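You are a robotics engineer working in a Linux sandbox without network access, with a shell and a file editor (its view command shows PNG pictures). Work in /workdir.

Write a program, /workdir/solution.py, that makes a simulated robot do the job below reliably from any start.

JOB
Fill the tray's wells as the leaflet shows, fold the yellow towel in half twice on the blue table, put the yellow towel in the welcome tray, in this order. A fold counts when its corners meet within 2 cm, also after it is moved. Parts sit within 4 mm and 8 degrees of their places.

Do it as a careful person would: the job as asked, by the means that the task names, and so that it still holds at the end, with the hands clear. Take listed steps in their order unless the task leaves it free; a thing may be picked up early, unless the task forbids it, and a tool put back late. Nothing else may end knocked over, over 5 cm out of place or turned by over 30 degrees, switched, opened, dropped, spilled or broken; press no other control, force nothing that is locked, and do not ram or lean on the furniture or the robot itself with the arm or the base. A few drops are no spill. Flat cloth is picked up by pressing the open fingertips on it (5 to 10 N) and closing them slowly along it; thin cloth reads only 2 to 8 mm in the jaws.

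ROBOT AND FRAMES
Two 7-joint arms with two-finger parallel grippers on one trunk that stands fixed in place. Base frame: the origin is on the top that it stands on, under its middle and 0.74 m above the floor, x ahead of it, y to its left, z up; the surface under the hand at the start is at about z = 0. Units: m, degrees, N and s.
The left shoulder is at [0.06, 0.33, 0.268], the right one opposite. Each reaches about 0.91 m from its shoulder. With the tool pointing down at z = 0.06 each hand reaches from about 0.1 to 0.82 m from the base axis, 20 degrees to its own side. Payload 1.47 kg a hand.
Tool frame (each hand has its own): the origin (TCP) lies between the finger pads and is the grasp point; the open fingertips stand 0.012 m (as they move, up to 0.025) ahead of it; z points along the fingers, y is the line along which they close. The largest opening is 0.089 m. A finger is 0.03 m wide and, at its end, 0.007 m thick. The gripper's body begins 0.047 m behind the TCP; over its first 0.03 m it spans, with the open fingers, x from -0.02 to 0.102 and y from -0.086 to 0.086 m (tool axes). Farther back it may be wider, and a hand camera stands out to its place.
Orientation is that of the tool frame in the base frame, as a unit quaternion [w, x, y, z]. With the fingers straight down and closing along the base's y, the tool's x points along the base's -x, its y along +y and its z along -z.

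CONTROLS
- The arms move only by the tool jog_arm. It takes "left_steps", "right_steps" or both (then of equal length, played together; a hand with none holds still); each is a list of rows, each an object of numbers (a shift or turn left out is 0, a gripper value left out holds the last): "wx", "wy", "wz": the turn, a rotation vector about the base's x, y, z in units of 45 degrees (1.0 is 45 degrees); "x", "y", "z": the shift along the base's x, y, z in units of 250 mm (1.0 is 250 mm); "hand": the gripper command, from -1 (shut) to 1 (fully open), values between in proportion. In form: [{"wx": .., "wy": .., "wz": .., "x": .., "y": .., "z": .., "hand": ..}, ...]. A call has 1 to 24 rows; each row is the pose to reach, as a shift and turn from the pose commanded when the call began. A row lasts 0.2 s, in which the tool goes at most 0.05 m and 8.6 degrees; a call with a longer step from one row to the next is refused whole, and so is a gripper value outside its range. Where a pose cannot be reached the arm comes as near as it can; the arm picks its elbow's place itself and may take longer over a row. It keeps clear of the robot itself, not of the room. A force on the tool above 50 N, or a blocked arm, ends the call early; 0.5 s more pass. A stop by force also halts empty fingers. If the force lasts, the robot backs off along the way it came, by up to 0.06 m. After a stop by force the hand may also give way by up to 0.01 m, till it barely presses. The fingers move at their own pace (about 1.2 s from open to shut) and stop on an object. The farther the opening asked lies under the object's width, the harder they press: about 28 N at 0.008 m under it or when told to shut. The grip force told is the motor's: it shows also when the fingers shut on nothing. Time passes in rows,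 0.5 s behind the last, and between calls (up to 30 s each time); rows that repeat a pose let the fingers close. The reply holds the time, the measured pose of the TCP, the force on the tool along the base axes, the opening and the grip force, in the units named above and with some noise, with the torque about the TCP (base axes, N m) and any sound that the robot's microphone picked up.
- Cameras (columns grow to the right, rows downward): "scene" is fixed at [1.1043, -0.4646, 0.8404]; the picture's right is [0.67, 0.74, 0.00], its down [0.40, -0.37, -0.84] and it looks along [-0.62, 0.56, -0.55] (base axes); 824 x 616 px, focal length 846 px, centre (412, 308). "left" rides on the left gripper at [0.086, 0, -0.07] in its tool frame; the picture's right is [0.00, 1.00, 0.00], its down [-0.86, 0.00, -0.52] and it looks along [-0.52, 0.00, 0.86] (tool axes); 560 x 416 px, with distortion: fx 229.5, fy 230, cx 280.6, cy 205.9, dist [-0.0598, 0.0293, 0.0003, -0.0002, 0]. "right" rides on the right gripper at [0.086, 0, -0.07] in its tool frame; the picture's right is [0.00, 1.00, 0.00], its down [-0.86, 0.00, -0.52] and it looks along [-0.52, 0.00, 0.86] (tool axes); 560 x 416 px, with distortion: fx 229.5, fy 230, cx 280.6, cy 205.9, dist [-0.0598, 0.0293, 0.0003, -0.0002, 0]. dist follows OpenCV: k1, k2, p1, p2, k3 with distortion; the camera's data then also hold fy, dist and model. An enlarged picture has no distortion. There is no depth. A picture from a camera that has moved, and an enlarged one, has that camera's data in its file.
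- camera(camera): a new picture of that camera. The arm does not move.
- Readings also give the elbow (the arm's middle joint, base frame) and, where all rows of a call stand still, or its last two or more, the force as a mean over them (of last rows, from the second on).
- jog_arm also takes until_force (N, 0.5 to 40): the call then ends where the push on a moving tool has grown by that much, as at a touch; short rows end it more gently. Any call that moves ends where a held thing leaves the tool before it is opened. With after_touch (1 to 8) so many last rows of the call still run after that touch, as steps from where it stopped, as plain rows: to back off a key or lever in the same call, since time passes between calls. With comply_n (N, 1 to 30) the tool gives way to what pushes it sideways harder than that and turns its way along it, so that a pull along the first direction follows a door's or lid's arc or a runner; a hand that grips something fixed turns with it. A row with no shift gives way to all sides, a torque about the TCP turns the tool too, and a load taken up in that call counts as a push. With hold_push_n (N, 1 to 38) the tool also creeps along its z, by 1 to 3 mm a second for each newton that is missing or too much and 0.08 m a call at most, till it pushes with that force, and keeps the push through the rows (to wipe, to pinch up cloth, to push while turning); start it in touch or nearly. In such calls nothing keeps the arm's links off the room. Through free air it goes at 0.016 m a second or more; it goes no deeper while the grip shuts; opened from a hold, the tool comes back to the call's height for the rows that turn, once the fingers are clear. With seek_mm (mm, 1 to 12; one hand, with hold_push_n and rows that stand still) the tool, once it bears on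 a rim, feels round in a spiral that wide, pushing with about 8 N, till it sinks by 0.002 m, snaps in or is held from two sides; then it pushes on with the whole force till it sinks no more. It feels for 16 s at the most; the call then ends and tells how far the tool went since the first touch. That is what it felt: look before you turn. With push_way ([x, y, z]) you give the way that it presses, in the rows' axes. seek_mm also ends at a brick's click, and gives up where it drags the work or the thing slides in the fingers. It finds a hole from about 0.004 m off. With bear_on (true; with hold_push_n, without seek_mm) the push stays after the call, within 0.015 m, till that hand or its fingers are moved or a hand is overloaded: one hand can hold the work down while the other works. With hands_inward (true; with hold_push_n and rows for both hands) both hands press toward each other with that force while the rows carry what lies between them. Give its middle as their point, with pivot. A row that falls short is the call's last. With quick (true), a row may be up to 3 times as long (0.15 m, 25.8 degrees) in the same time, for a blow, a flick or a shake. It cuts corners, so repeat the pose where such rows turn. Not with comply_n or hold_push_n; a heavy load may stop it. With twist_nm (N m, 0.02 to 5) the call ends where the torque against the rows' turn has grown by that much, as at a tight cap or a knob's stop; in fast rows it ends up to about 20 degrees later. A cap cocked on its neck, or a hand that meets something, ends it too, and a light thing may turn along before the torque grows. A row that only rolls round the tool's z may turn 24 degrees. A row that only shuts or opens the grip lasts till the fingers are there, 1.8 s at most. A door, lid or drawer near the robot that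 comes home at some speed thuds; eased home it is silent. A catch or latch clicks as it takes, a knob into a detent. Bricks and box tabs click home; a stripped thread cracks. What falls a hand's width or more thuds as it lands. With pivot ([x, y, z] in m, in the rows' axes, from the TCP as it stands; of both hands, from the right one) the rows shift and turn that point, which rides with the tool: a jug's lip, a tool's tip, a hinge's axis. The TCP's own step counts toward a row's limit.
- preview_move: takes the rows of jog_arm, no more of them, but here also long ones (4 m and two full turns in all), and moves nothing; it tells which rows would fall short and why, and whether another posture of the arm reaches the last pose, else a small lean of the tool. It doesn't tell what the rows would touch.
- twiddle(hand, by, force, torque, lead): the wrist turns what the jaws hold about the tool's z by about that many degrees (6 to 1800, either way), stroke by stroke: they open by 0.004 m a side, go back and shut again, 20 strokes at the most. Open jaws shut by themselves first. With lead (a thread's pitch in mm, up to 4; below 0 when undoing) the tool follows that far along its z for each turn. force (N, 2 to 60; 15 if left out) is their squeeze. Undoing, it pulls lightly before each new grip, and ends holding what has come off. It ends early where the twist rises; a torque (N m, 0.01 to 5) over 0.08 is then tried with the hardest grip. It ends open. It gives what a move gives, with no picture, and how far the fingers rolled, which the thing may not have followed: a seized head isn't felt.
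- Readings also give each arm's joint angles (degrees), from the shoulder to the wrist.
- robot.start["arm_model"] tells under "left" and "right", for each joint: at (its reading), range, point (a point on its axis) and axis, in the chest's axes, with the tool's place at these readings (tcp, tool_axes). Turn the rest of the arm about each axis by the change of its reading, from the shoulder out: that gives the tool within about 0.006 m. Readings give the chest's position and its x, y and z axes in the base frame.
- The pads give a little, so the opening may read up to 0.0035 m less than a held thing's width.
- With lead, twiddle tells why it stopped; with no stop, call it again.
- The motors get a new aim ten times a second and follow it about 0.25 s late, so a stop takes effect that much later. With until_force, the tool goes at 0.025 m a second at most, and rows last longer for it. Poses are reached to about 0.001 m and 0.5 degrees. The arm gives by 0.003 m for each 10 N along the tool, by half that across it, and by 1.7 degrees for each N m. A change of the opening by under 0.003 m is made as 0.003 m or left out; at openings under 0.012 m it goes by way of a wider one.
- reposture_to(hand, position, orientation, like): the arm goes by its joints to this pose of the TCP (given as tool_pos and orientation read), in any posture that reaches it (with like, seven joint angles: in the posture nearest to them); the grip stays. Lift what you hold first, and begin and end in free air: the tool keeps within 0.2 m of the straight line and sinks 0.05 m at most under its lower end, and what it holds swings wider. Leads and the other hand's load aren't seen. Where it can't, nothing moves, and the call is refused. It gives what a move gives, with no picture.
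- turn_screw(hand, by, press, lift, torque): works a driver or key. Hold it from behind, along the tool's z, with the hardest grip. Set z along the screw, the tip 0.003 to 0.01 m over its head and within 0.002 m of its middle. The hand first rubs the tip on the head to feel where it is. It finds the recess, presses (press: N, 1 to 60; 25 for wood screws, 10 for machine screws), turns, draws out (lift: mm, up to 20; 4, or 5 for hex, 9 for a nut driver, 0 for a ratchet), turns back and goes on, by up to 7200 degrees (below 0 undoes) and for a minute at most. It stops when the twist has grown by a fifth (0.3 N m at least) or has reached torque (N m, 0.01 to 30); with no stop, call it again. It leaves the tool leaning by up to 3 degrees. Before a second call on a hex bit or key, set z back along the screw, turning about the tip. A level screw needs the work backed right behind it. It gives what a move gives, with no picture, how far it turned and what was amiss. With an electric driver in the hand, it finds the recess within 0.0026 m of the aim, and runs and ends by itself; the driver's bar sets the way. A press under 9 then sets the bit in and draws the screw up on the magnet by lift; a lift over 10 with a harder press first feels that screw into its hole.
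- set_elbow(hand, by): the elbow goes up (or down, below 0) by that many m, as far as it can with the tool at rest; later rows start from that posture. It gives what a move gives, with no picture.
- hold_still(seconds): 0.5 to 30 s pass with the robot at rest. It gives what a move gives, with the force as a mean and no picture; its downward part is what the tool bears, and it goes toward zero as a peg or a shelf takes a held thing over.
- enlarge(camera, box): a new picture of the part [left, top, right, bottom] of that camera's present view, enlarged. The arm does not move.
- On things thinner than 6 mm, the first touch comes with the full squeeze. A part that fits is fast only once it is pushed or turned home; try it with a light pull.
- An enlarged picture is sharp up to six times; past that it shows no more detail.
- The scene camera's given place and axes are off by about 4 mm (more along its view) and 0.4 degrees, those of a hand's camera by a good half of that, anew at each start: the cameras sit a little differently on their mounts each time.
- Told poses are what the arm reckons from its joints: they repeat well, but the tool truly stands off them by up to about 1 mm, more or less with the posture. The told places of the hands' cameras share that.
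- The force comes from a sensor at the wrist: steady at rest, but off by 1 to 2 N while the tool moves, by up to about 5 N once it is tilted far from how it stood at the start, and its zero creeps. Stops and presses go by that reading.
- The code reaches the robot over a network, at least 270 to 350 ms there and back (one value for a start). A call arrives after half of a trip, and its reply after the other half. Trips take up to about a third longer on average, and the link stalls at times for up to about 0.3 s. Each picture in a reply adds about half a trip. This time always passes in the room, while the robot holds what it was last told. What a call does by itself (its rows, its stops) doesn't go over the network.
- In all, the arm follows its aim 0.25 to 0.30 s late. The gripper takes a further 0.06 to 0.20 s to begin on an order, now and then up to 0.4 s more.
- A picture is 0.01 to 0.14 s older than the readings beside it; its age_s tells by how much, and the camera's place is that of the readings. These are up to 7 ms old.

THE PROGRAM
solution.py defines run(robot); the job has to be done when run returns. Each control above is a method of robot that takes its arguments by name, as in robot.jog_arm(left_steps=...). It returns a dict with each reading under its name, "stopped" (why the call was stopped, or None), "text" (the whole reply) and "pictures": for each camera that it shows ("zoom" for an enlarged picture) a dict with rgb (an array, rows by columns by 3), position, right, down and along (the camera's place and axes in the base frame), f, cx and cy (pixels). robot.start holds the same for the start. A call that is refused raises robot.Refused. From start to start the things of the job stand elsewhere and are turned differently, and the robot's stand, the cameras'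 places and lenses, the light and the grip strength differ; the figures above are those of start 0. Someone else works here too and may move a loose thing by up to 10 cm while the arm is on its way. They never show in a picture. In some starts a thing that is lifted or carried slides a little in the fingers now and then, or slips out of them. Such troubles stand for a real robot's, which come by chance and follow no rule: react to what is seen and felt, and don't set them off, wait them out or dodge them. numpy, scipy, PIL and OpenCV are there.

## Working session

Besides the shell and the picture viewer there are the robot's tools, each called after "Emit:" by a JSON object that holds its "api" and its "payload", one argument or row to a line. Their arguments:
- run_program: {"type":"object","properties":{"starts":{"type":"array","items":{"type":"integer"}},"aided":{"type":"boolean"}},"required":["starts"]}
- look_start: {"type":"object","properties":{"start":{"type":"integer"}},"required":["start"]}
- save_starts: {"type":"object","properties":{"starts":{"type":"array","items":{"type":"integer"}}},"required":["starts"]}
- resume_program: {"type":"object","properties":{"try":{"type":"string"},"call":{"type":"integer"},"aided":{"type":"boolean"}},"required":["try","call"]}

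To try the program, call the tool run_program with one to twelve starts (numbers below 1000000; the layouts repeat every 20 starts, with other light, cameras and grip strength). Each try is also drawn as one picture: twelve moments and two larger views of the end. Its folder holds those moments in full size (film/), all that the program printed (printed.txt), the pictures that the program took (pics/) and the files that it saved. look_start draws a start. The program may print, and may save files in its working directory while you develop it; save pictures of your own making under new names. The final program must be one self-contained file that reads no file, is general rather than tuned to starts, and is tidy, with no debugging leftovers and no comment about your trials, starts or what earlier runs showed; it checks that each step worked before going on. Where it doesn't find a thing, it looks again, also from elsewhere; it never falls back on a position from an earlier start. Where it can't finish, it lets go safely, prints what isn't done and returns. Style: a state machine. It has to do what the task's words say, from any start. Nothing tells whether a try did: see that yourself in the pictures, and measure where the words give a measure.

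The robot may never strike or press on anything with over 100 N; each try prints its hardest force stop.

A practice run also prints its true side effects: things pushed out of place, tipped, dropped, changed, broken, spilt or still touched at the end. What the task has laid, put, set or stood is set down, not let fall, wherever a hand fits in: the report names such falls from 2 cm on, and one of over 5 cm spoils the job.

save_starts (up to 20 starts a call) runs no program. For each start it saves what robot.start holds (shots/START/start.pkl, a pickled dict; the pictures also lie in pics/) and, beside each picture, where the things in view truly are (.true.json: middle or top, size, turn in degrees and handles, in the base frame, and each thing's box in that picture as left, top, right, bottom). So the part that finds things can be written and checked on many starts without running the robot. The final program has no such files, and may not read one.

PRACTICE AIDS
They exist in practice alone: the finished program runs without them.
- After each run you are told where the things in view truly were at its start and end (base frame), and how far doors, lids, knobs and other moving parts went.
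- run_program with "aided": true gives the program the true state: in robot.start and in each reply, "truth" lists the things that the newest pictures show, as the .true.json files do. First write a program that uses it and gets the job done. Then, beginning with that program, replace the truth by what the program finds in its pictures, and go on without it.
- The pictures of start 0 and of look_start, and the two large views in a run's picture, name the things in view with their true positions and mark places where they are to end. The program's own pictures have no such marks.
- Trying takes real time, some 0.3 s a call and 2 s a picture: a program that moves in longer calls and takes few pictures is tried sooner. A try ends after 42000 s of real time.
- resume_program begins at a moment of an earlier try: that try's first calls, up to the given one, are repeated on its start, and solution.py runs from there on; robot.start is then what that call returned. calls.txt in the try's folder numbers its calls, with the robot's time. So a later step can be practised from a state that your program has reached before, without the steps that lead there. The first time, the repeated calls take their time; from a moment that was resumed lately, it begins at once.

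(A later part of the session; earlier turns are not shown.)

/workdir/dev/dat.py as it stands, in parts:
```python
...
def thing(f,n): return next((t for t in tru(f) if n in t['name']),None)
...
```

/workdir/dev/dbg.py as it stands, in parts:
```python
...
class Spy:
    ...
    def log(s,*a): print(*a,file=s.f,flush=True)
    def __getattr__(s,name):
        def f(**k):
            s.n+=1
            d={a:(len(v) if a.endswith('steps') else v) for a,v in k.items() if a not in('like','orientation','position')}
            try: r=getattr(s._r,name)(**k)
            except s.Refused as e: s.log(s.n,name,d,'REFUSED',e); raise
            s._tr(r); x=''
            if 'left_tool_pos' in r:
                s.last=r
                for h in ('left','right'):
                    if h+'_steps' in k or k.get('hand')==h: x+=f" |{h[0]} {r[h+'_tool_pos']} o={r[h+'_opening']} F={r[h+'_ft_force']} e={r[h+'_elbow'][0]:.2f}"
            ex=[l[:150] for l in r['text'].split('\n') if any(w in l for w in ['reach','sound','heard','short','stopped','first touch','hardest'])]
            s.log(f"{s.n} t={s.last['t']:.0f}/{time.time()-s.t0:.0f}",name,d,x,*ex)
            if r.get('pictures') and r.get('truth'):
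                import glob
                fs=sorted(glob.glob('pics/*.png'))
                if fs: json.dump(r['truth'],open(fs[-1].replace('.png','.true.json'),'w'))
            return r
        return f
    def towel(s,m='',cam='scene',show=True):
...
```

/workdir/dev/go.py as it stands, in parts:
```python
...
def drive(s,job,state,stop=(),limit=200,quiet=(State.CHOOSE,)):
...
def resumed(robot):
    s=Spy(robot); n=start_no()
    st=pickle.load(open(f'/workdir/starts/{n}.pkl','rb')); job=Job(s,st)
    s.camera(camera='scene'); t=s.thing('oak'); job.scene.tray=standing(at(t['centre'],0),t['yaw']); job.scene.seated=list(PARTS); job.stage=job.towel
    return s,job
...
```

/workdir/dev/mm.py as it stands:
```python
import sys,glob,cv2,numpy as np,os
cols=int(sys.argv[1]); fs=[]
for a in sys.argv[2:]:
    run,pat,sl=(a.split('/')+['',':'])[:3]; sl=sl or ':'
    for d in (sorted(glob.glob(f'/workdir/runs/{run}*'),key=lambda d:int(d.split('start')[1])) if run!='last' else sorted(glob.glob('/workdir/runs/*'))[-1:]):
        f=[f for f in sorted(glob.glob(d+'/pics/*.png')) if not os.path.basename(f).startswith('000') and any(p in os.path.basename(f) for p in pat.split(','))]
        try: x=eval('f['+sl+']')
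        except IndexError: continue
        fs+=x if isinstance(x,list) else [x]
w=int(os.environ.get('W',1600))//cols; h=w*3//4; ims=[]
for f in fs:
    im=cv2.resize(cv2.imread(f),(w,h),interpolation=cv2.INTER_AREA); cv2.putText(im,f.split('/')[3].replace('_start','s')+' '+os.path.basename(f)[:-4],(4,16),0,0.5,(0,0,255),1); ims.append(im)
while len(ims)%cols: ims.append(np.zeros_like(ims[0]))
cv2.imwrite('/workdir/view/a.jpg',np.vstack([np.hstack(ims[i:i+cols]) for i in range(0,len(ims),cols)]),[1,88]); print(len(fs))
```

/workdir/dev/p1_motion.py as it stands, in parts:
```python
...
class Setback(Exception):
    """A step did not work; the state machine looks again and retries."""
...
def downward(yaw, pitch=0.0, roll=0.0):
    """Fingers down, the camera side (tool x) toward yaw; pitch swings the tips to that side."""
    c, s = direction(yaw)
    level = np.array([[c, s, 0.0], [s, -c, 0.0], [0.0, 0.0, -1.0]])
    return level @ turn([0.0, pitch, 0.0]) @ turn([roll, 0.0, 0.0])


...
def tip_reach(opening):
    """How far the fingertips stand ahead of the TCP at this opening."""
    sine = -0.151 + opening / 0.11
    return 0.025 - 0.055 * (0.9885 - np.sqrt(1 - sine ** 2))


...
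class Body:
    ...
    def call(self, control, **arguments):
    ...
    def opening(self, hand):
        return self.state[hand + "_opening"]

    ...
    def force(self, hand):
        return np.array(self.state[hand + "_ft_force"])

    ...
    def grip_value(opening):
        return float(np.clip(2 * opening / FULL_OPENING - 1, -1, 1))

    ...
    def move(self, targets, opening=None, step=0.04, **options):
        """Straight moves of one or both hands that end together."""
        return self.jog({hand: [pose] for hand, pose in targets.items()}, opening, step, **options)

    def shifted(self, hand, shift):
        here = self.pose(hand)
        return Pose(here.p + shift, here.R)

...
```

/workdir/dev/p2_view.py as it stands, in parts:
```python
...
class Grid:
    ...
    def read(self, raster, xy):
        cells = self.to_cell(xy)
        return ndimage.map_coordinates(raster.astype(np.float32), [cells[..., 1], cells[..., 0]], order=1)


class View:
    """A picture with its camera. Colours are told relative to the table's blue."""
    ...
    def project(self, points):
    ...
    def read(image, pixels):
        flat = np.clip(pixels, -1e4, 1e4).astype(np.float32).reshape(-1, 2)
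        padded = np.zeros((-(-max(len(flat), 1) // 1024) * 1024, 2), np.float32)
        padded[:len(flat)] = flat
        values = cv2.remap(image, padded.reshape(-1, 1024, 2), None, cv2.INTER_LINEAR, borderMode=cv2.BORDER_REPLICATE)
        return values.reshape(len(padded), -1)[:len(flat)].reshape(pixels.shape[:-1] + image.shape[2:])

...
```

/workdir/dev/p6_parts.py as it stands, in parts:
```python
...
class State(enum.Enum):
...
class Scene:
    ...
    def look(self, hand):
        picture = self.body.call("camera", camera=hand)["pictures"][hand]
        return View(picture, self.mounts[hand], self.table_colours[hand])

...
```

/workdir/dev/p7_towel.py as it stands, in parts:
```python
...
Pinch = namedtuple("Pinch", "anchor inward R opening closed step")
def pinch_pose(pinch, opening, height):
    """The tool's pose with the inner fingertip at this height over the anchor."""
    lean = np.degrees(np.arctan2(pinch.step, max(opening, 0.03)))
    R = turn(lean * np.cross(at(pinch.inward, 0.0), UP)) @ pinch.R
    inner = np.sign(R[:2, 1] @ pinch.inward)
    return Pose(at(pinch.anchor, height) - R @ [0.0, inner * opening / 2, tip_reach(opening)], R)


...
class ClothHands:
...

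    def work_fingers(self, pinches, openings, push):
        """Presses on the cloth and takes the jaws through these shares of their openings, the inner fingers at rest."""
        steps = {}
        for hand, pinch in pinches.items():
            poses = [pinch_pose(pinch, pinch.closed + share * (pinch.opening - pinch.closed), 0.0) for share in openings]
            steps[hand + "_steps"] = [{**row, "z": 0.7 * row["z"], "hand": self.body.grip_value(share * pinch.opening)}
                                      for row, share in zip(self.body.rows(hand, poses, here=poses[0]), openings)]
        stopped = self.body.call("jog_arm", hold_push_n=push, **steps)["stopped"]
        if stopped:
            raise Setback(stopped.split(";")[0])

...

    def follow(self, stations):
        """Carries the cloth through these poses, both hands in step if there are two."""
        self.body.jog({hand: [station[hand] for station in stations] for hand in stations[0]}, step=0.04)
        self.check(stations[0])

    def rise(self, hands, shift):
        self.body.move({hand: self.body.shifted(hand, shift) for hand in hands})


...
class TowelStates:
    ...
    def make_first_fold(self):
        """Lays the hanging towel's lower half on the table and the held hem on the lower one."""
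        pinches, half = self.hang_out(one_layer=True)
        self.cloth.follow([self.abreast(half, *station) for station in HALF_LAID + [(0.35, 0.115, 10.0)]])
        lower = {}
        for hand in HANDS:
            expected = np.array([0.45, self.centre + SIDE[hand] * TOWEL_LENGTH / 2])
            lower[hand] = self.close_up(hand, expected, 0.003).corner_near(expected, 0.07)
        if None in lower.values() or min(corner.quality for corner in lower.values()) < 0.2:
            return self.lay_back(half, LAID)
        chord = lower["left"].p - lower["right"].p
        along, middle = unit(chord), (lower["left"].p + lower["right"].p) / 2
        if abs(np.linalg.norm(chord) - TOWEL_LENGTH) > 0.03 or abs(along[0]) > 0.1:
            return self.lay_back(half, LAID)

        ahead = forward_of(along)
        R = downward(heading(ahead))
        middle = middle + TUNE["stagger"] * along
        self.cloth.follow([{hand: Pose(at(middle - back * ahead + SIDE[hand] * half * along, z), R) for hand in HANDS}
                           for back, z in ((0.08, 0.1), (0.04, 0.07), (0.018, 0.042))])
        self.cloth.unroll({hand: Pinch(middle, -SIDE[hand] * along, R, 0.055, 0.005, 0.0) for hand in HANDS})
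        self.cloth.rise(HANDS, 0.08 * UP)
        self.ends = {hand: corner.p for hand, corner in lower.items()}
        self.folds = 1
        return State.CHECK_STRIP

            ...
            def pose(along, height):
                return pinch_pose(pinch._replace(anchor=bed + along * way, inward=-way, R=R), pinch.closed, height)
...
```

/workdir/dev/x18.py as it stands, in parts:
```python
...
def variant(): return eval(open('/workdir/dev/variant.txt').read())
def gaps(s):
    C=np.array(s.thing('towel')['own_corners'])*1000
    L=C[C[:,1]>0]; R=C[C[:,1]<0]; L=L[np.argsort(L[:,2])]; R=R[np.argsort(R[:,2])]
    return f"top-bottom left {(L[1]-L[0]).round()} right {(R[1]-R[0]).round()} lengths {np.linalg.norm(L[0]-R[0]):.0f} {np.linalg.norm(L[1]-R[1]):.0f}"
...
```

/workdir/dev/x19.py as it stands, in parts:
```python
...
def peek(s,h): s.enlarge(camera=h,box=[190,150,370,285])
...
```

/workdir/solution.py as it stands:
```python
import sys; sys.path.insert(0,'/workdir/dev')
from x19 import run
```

Emit:
{"api": "resume_program", "payload": {
  "try": "031_start1",
  "call": 176,
  "aided": true
}}

```text
start 1: the program ran to its end; ended at 353 s after 15 calls; force stops 0; side effects: none; picture: runs/033_start1/film.png
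truly, at the start (base frame, m): oak welcome tray middle [0.244, 0.678, 0.017], turned 78.0 degrees; blue tooth tumbler middle [0.172, 0.04, 0.043], turned -26.0 degrees; little shampoo bottle middle [0.265, 0.028, 0.039], turned 55.0 degrees; little gel bottle middle [0.367, -0.09, 0.043], turned -115.0 degrees; little lotion bottle middle [0.479, 0.158, 0.046], turned -24.0 degrees; wrapped rose soap middle [0.322, 0.038, 0.031], turned 79.0 degrees; yellow towel middle [0.284, 0.238, 0.022], its own corners [[0.196, 0.189, 0.009], [0.313, 0.321, 0.003], [0.296, 0.258, 0.064], [0.343, 0.087, 0.003]], 25% lying open; blue table top [0.17, 0.3, 0.0], turned 90.0 degrees; welcome tray top [0.251, 0.715, 0.006], turned 78.0 degrees
truly, at the end (base frame, m): oak welcome tray middle [0.244, 0.678, 0.017], turned 78.0 degrees; blue tooth tumbler middle [0.109, 0.599, 0.049], turned 27.0 degrees; little shampoo bottle middle [0.175, 0.586, 0.045], turned -173.0 degrees; little gel bottle middle [0.226, 0.575, 0.049], turned -66.0 degrees; little lotion bottle middle [0.277, 0.564, 0.052], turned -13.0 degrees; wrapped rose soap middle [0.33, 0.554, 0.037], turned 78.0 degrees; yellow towel middle [0.392, 0.01, 0.006], its own corners [[0.459, -0.207, 0.009], [0.451, 0.264, 0.008], [0.457, 0.255, 0.003], [0.46, -0.241, 0.011]], 51% lying open; blue table top [0.17, 0.3, 0.0], turned 90.0 degrees; welcome tray top [0.252, 0.715, 0.006], turned 78.0 degrees
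{'lean': 3, 'deeper': 0.0015}
None [([0.4333, 0.2219, 0.033], 0.0195, [0.5, -2.0, 2.4]), ([0.4443, -0.1879, 0.0328], 0.0192, [0.5, 1.3, 3.1])]
None [([0.4329, 0.2299, 0.0321], 0.0348, [-0.1, -2.1, 2.3]), ([0.4445, -0.1963, 0.0311], 0.0348, [0.3, 1.9, 2.5])]
None [([0.433, 0.24, 0.03], 0.0551, [-0.5, -0.6, 0.4]), ([0.4447, -0.2068, 0.0292], 0.0549, [0.3, 0.9, 1.0])]
top-bottom left [-6.  9.  5.] right [  1. -34.   2.] lengths 462 505
```

```bash
cd /workdir; W=1680 python3 dev/mm.py 3 last/zoom,right/-6:
```

```text
6
```

View /workdir/view/a.jpg

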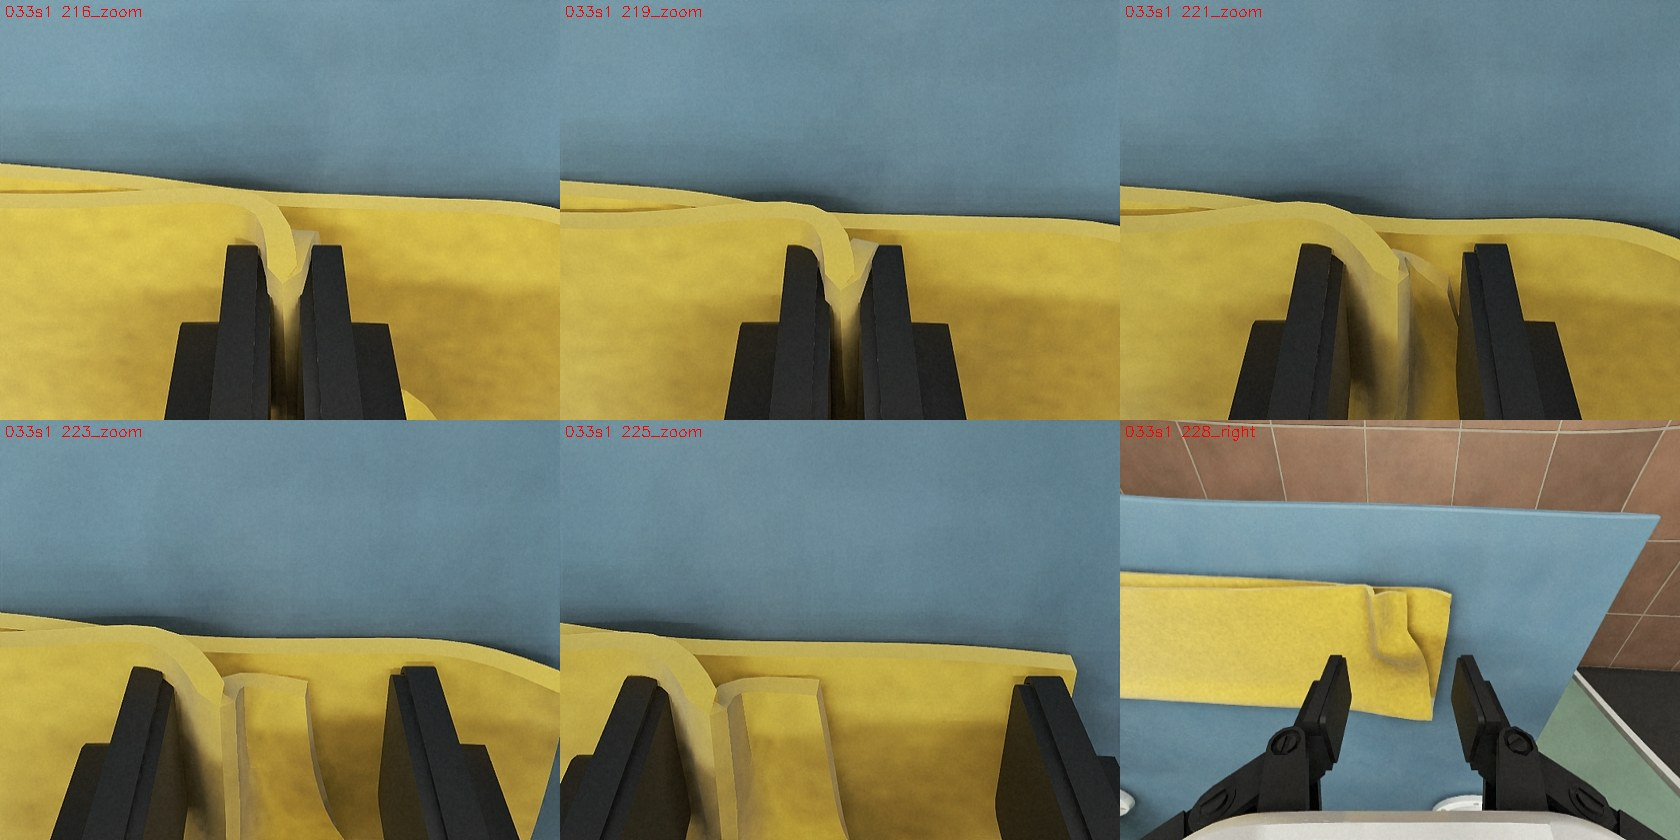

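```bash
cd /workdir/dev; sed -n 176,192p ../runs/033_start1/calls.txt | tr '\n' ';'; cat > x20.py <<'E'
from x19 import *
def ends(s):
    C=np.array(s.thing('towel')['own_corners'])
    return {'left':(C[1,:2],C[2,:2]),'right':(C[0,:2],C[3,:2])}
def run(robot):
    s,job=resumed(robot); b=job.body; V=variant(); print(V)
    h='right'; top,bot=ends(s)[h]; out=np.array([0,-1.0]); ahead=np.array([1.0,0])
    spot=top-V['inside']*out-0.014*ahead; R=downward(0.0)
    b.move({h:Pose(at(spot,0.05),R)},0.0)
    b.move({h:Pose(at(spot,0.02),R)},step=0.005,until_force=3); print(b.pose(h).p,b.force(h)); peek(s,h)
    d=bot-top-0.005*out
    b.move({h:b.shifted(h,at(d,0))},step=0.005,hold_push_n=V['push']); print(b.pose(h).p,b.force(h)); peek(s,h)
    b.move({h:b.shifted(h,0.08*UP)},0.055)
    job.scene.look(h)
    print(d,gaps(s))
E
echo "dict(inside=0.005,push=4)" > variant.txt
echo "import sys; sys.path.insert(0,'/workdir/dev')
from x20 import run" > ../solution.py
```

```text
176 337.2 s jog_arm;177 337.8 s camera;178 339.9 s jog_arm;179 340.2 s enlarge;180 341.9 s jog_arm;181 343.4 s jog_arm;182 343.8 s enlarge;183 345.9 s jog_arm;184 346.3 s enlarge;185 347.7 s jog_arm;186 348.1 s enlarge;187 349.5 s jog_arm;188 349.9 s enlarge;189 352.1 s jog_arm;190 352.4 s camera;191 353.0 s camera;
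```

Emit:
{"api": "resume_program", "payload": {
  "try": "033_start1",
  "call": 191,
  "aided": true
}}

```text
start 1: the program ran to its end; ended at 363 s after 8 calls; force stops 0; side effects: none; picture: runs/034_start1/film.png
truly, at the start (base frame, m): oak welcome tray middle [0.244, 0.678, 0.017], turned 78.0 degrees; blue tooth tumbler middle [0.172, 0.04, 0.043], turned -26.0 degrees; little shampoo bottle middle [0.265, 0.028, 0.039], turned 55.0 degrees; little gel bottle middle [0.367, -0.09, 0.043], turned -115.0 degrees; little lotion bottle middle [0.479, 0.158, 0.046], turned -24.0 degrees; wrapped rose soap middle [0.322, 0.038, 0.031], turned 79.0 degrees; yellow towel middle [0.284, 0.238, 0.022], its own corners [[0.196, 0.189, 0.009], [0.313, 0.321, 0.003], [0.296, 0.258, 0.064], [0.343, 0.087, 0.003]], 25% lying open; blue table top [0.17, 0.3, 0.0], turned 90.0 degrees; welcome tray top [0.251, 0.715, 0.006], turned 78.0 degrees
truly, at the end (base frame, m): oak welcome tray middle [0.244, 0.678, 0.017], turned 78.0 degrees; blue tooth tumbler middle [0.109, 0.599, 0.049], turned 27.0 degrees; little shampoo bottle middle [0.175, 0.586, 0.045], turned -173.0 degrees; little gel bottle middle [0.226, 0.575, 0.049], turned -66.0 degrees; little lotion bottle middle [0.277, 0.564, 0.052], turned -13.0 degrees; wrapped rose soap middle [0.33, 0.554, 0.037], turned 78.0 degrees; yellow towel middle [0.395, -0.015, 0.006], its own corners [[0.462, -0.241, 0.009], [0.461, 0.237, 0.008], [0.466, 0.227, 0.003], [0.46, -0.269, 0.01]], 52% lying open; blue table top [0.17, 0.3, 0.0], turned 90.0 degrees; welcome tray top [0.252, 0.715, 0.006], turned 78.0 degrees
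{'inside': 0.005, 'push': 4}
[ 0.4451 -0.2016  0.0322] [ 0.5 -0.2  2.2]
[ 0.446  -0.23    0.0312] [0.3 1.7 4.2]
[ 0.001 -0.029] top-bottom left [-5. 10.  5.] right [ -2. -28.   1.] lengths 468 506
```

```bash
cd /workdir; W=1680 python3 dev/mm.py 3 last/zoom,right/-3:
```

```text
3
```

View /workdir/view/a.jpg

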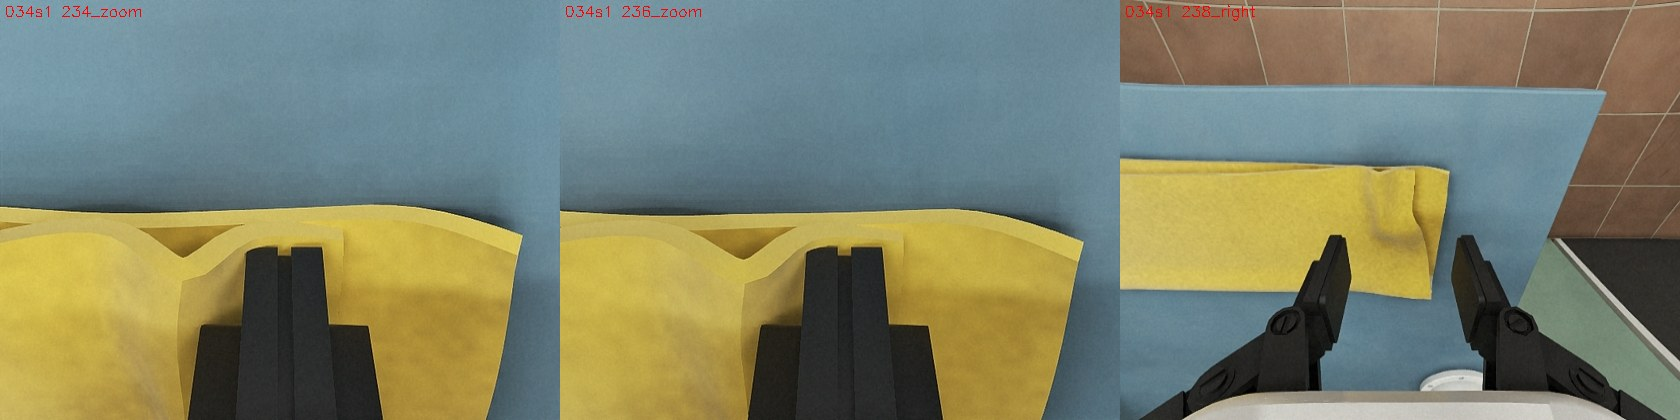

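```bash
cd /workdir/dev; cat > x20.py <<'E'
from x19 import *
def ends(s):
    C=np.array(s.thing('towel')['own_corners'])
    return {'left':(C[1,:2],C[2,:2]),'right':(C[0,:2],C[3,:2])}
def run(robot):
    s,job=resumed(robot); b=job.body; V=variant(); print(V)
    h='right'; top,bot=ends(s)[h]; out=np.array([0,-1.0]); ahead=np.array([1.0,0]); R=downward(0.0)
    o0=V['o0']; d=(bot-top)@out
    pin=Pinch(top-(V['inside']+o0)*out-0.014*ahead,-out,R,o0+d,o0,0.0)
    b.move({h:pinch_pose(pin,o0,0.03)},o0)
    b.move({h:pinch_pose(pin,o0,0.0)},step=0.005,until_force=V['touch']); print(b.pose(h).p,b.force(h)); peek(s,h)
    z=b.pose(h).p[2]-tip_reach(o0)-V['deeper']
    for os_ in (np.linspace(o0,o0+d/2,4),np.linspace(o0+d/2,o0+d,4)[1:]):
        rows=[{**r,'hand':b.grip_value(o)} for r,o in zip(b.rows(h,[pinch_pose(pin,o,z) for o in os_]),os_)]
        b.call('jog_arm',**{h+'_steps':rows}); print(b.pose(h).p,b.force(h),b.opening(h)); peek(s,h)
    b.move({h:b.shifted(h,0.08*UP)})
    job.scene.look(h)
    print(d,gaps(s))
E
echo "dict(inside=0.008,o0=0.03,touch=5,deeper=0.0015)" > variant.txt
```

```text
(no output)
```

Emit:
{"api": "resume_program", "payload": {
  "try": "033_start1",
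  "call": 191,
  "aided": true
}}

```text
start 1: the program ran to its end; ended at 364 s after 10 calls; force stops 0; side effects: none; picture: runs/035_start1/film.png
truly, at the start (base frame, m): oak welcome tray middle [0.244, 0.678, 0.017], turned 78.0 degrees; blue tooth tumbler middle [0.172, 0.04, 0.043], turned -26.0 degrees; little shampoo bottle middle [0.265, 0.028, 0.039], turned 55.0 degrees; little gel bottle middle [0.367, -0.09, 0.043], turned -115.0 degrees; little lotion bottle middle [0.479, 0.158, 0.046], turned -24.0 degrees; wrapped rose soap middle [0.322, 0.038, 0.031], turned 79.0 degrees; yellow towel middle [0.284, 0.238, 0.022], its own corners [[0.196, 0.189, 0.009], [0.313, 0.321, 0.003], [0.296, 0.258, 0.064], [0.343, 0.087, 0.003]], 25% lying open; blue table top [0.17, 0.3, 0.0], turned 90.0 degrees; welcome tray top [0.251, 0.715, 0.006], turned 78.0 degrees
truly, at the end (base frame, m): oak welcome tray middle [0.244, 0.678, 0.017], turned 78.0 degrees; blue tooth tumbler middle [0.109, 0.599, 0.049], turned 27.0 degrees; little shampoo bottle middle [0.175, 0.586, 0.045], turned -173.0 degrees; little gel bottle middle [0.226, 0.575, 0.049], turned -66.0 degrees; little lotion bottle middle [0.277, 0.564, 0.052], turned -13.0 degrees; wrapped rose soap middle [0.33, 0.554, 0.037], turned 78.0 degrees; yellow towel middle [0.391, 0.008, 0.006], its own corners [[0.459, -0.226, 0.009], [0.453, 0.262, 0.008], [0.458, 0.253, 0.003], [0.459, -0.243, 0.009]], 51% lying open; blue table top [0.17, 0.3, 0.0], turned 90.0 degrees; welcome tray top [0.252, 0.715, 0.006], turned 78.0 degrees
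{'inside': 0.008, 'o0': 0.03, 'touch': 5, 'deeper': 0.0015}
[ 0.4457 -0.1829  0.0328] [0.6 0.3 2.9]
[ 0.4445 -0.1923  0.0304] [0.9 1.6 3.9] 0.0473
[ 0.4454 -0.2009  0.0262] [0.1 1.6 4.6] 0.0647
0.034 top-bottom left [-5.  9.  5.] right [  0. -17.   0.] lengths 479 505
```

```bash
cd /workdir; W=1680 python3 dev/mm.py 4 last/zoom,right/-4:
```

```text
4
```

View /workdir/view/a.jpg

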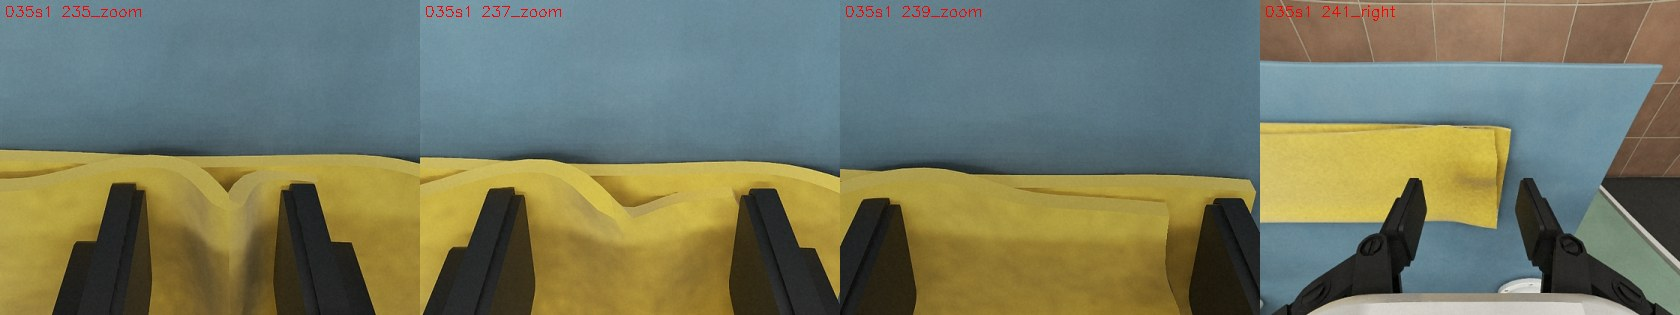

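```bash
cd /workdir/dev; python3 - <<'E'
s=open('p7_towel.py').read()
a=s.index("    def work_fingers("); b=s.index("    def follow(")
s=s[:a]+'''    def touch(self, pinches, force):
        for hand in pinches:
            self.body.move({hand: self.body.shifted(hand, -0.042 * UP)}, step=0.005, until_force=force)

    def stroke(self, pinches, shares, depth=0.0, **options):
        """Takes the jaws through these shares of their stroke, with the inner fingertips at rest."""
        steps = {}
        for hand, pinch in pinches.items():
            openings = pinch.closed + np.array(shares) * (pinch.opening - pinch.closed)
            rows = self.body.rows(hand, [pinch_pose(pinch, opening, -depth) for opening in openings],
                                  here=pinch_pose(pinch, openings[0], 0.0))
            if "hold_push_n" in options:
                openings = np.array(shares) * pinch.opening
                rows = [{**row, "z": 0.7 * row["z"]} for row in rows]
            steps[hand + "_steps"] = [{**row, "hand": self.body.grip_value(opening)} for row, opening in zip(rows, openings)]
        stopped = self.body.call("jog_arm", **steps, **options)["stopped"]
        if stopped:
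            raise Setback(stopped.split(";")[0])

    def take(self, pinches):
        """Presses the open fingertips on the cloth and closes them along it."""
        self.body.move({hand: pinch_pose(pinch, pinch.opening, 0.035) for hand, pinch in pinches.items()})
        self.touch(pinches, 5)
        rows = 1 + round(max(pinch.opening for pinch in pinches.values()) / 0.012)
        self.stroke(pinches, [1.0, *np.linspace(1.0, 0.0, rows), 0.0, 0.0], hold_push_n=8)

    def unroll(self, pinches):
        """Presses the fingertips on the cloth and opens them along it, which draws a pleat flat."""
        self.touch(pinches, 3)
        self.stroke(pinches, np.linspace(0.0, 1.0, 7), depth=0.0015)

    def smooth(self, pinches):
        self.body.move({hand: pinch_pose(pinch, pinch.closed, 0.04) for hand, pinch in pinches.items()},
                       max(pinch.closed for pinch in pinches.values()))
        self.unroll(pinches)

'''+s[b:]
s=s.replace('''        self.cloth.unroll({hand: Pinch(middle, -SIDE[hand] * along, R, 0.055, 0.005, 0.0) for hand in HANDS})
''','''        laid = {hand: Pinch(middle - 0.018 * ahead + SIDE[hand] * (half - 0.0025) * along, -SIDE[hand] * along, R, 0.055, 0.005, 0.0)
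                for hand in HANDS}
        self.cloth.unroll(laid)
        self.cloth.rise(HANDS, 0.03 * UP)
        self.cloth.smooth({hand: pinch._replace(anchor=pinch.anchor + 0.008 * pinch.inward, opening=0.06, closed=0.025)
                           for hand, pinch in laid.items()})
''')
s=s.replace("        self.ends = {hand: corner.p for hand, corner in lower.items()}\n","        self.ends = {hand: corner.p for hand, corner in lower.items()}\n        self.areas = []\n")
open('p7_towel.py','w').write(s)
s=open('dbg.py').read()
s=s.replace("            return r\n        return f","""            if s.watch and name=='jog_arm': s.zoom(s.last[s.watch+'_tool_pos'])
            return r
        return f
    watch=None; scene=None; half=0.15
    def zoom(s,p,half=None):
        from p2_view import View
        if s.scene is None: s.scene=View(s.camera(camera='scene')['pictures']['scene'])
        v=s.scene; p=np.array(p)-[0,0,0.03]; c=v.project(p); h=(half or s.half)*v.focal[0]/np.linalg.norm(p-v.position)
        c=np.clip(c,[h*4/3,h],[824-h*4/3,616-h])
        s.enlarge(camera='scene',box=[int(c[0]-h*4/3),int(c[1]-h),int(c[0]+h*4/3),int(c[1]+h)])
        try: s.log('[C',(np.array(s.thing('towel')['own_corners'])*1000).round().astype(int).tolist())
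        except StopIteration: pass""")
open('dbg.py','w').write(s)
E
cat > x21.py <<'E'
from go import *
def run(robot):
    s,job=resumed(robot); T=job.towel
    C=np.array(s.thing('towel')['own_corners'])[:,:2]; T.ends={'left':C[C[:,1].argmax()],'right':C[C[:,1].argmin()]}; T.folds=1
    job.body.side_by_side=True
    drive(s,job,State.CHECK_STRIP,stop=(State.STOW,State.VIEW_TOWEL))
    s.watch='left'
    drive(s,job,State.STOW,stop=(State.VIEW_TOWEL,))
E
echo "import sys; sys.path.insert(0,'/workdir/dev')
from x21 import run" > ../solution.py; tail -2 ../runs/035_start1/calls.txt; python3 -c "import x21"
```

```text
200 363.6 s jog_arm
201 363.9 s camera
```

Emit:
{"api": "resume_program", "payload": {
  "try": "035_start1",
  "call": 201,
  "aided": true
}}

```text
start 1: the program ran to its end; ended at 442 s after 56 calls; force stops 0; side effects: none; picture: runs/036_start1/film.png
truly, at the start (base frame, m): oak welcome tray middle [0.244, 0.678, 0.017], turned 78.0 degrees; blue tooth tumbler middle [0.172, 0.04, 0.043], turned -26.0 degrees; little shampoo bottle middle [0.265, 0.028, 0.039], turned 55.0 degrees; little gel bottle middle [0.367, -0.09, 0.043], turned -115.0 degrees; little lotion bottle middle [0.479, 0.158, 0.046], turned -24.0 degrees; wrapped rose soap middle [0.322, 0.038, 0.031], turned 79.0 degrees; yellow towel middle [0.284, 0.238, 0.022], its own corners [[0.196, 0.189, 0.009], [0.313, 0.321, 0.003], [0.296, 0.258, 0.064], [0.343, 0.087, 0.003]], 25% lying open; blue table top [0.17, 0.3, 0.0], turned 90.0 degrees; welcome tray top [0.251, 0.715, 0.006], turned 78.0 degrees
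truly, at the end (base frame, m): oak welcome tray middle [0.24, 0.679, 0.017], turned 79.0 degrees; blue tooth tumbler middle [0.106, 0.599, 0.049], turned 28.0 degrees; little shampoo bottle middle [0.172, 0.587, 0.045], turned -173.0 degrees; little gel bottle middle [0.223, 0.576, 0.049], turned -66.0 degrees; little lotion bottle middle [0.275, 0.566, 0.052], turned -12.0 degrees; wrapped rose soap middle [0.328, 0.555, 0.037], turned 79.0 degrees; yellow towel middle [0.238, 0.721, 0.018], its own corners [[0.137, 0.81, 0.02], [0.129, 0.809, 0.013], [0.141, 0.81, 0.009], [0.139, 0.812, 0.026]], 26% lying open; blue table top [0.17, 0.3, 0.0], turned 90.0 degrees; welcome tray top [0.248, 0.717, 0.006], turned 79.0 degrees
strip: 0.511 by 0.157, fill 0.94
1-6 CHECK_STRIP 459,-226,9 453,262,8 458,253,3 459,-243,9 o0.51 > SECOND
packet: 0.258 by 0.168, fill 0.95
18-21 CHECK_PACKE 451,267,14 452,274,7 458,265,3 448,268,21 o0.26 > STOW
end STOW call 21 t 398 real 160
52-56 CHECK_STOWE 137,810,20 129,809,13 141,810,9 139,812,26 o0.26 > DONE
end DONE call 56 t 441 real 615
```

```bash
cd /workdir; dev/lg 036 190 | sed -n 12,70p; W=1680 python3 dev/mm.py 4 last/zoom,left/-20:
```

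```text
16 t=392/126 {left18}  |l [0.3951, 0.2386, 0.0383] o=0.0073 F=[-0.5, -0.4, 0.2] e=0.09
17 t=394/141 {left1}  |l [0.3952, 0.2384, 0.0386] o=0.0403 F=[-0.4, -0.8, 2.4] e=0.09
18 t=395/153 {left3}  |l [0.3932, 0.3085, 0.0787] o=0.0403 F=[-0.4, -0.1, -0.3] e=0.03
# CHECK_PACKET 18
19 t=395/154 preview_move {left8}  every row is in reach
20 t=398/158 {left7}  |l [0.4342, 0.1922, 0.2005] o=0.0751 F=[-0.7, -0.7, 0.0] e=0.12
# STOW 21
22 t=398/162 preview_move {left21}  every row is in reach
23 t=400/165 {left3}  |l [0.3823, 0.2453, 0.0911] o=0.0751 F=[-0.8, -0.4, 0.1] e=0.07
27 t=403/174 {left2}  |l [0.3835, 0.2437, 0.0467] o=0.0751 F=[-0.7, -0.6, 0.0] e=0.11
29 t=406/192 {left9, 'until_force': 5}  |l [0.384, 0.2436, 0.0241] o=0.0757 F=[-0.4, 0.0, 3.7] e=0.13 STOP 7 left: 
31 t=410/232 {left10, 'hold_push_n': 8}  |l [0.384, 0.2231, 0.0319] o=0.0164 F=[-1.5, 0.8, 11.2] e=0.13
33 t=414/285 {left13}  |l [0.382, 0.052, 0.3577] o=0.0143 F=[-0.5, -0.4, -0.7] e=0.10
36 t=416/325 {left3}  |l [0.4594, 0.1444, 0.3585] o=0.014 F=[-0.4, -0.4, -0.5] e=0.08
38 t=419/366 reposture_to {'hand': 'left'}  |l [0.4925, 0.4025, 0.2265] o=0.014 F=[-0.5, -0.3, -0.8] e=0.11
39 t=422/409 reposture_to {'hand': 'left'}  |l [0.3712, 0.641, 0.3595] o=0.0135 F=[-0.7, -0.3, -0.7] e=0.08
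40 t=422/414 preview_move {left15}  every row is in reach
41 t=424/444 {left3}  |l [0.342, 0.6958, 0.3595] o=0.0135 F=[-0.3, -0.4, -0.6] e=0.08
44 t=429/507 {left12}  |l [0.168, 0.7333, 0.0553] o=0.0135 F=[0.0, -0.5, 0.3] e=0.06
47 t=432/552 {left9, 'until_force': 3}  |l [0.1682, 0.7338, 0.0477] o=0.0135 F=[-0.4, -0.3, 1.3] e=0.06 STOP 4 left: 
49 t=434/588 {left7}  |l [0.1498, 0.7378, 0.038] o=0.0749 F=[2.9, -1.7, 2.8] e=0.07
51 t=437/601 {left4}  |l [0.1475, 0.7369, 0.1776] o=0.0751 F=[-0.6, -0.5, 0.1] e=0.07
# CHECK_STOWED 52
53 t=437/604 preview_move {left12}  every row is in reach
54 t=441/612 {left11}  |l [0.4302, 0.5805, 0.3196] o=0.0751 F=[-0.4, -0.6, 0.0] e=0.09
20
```

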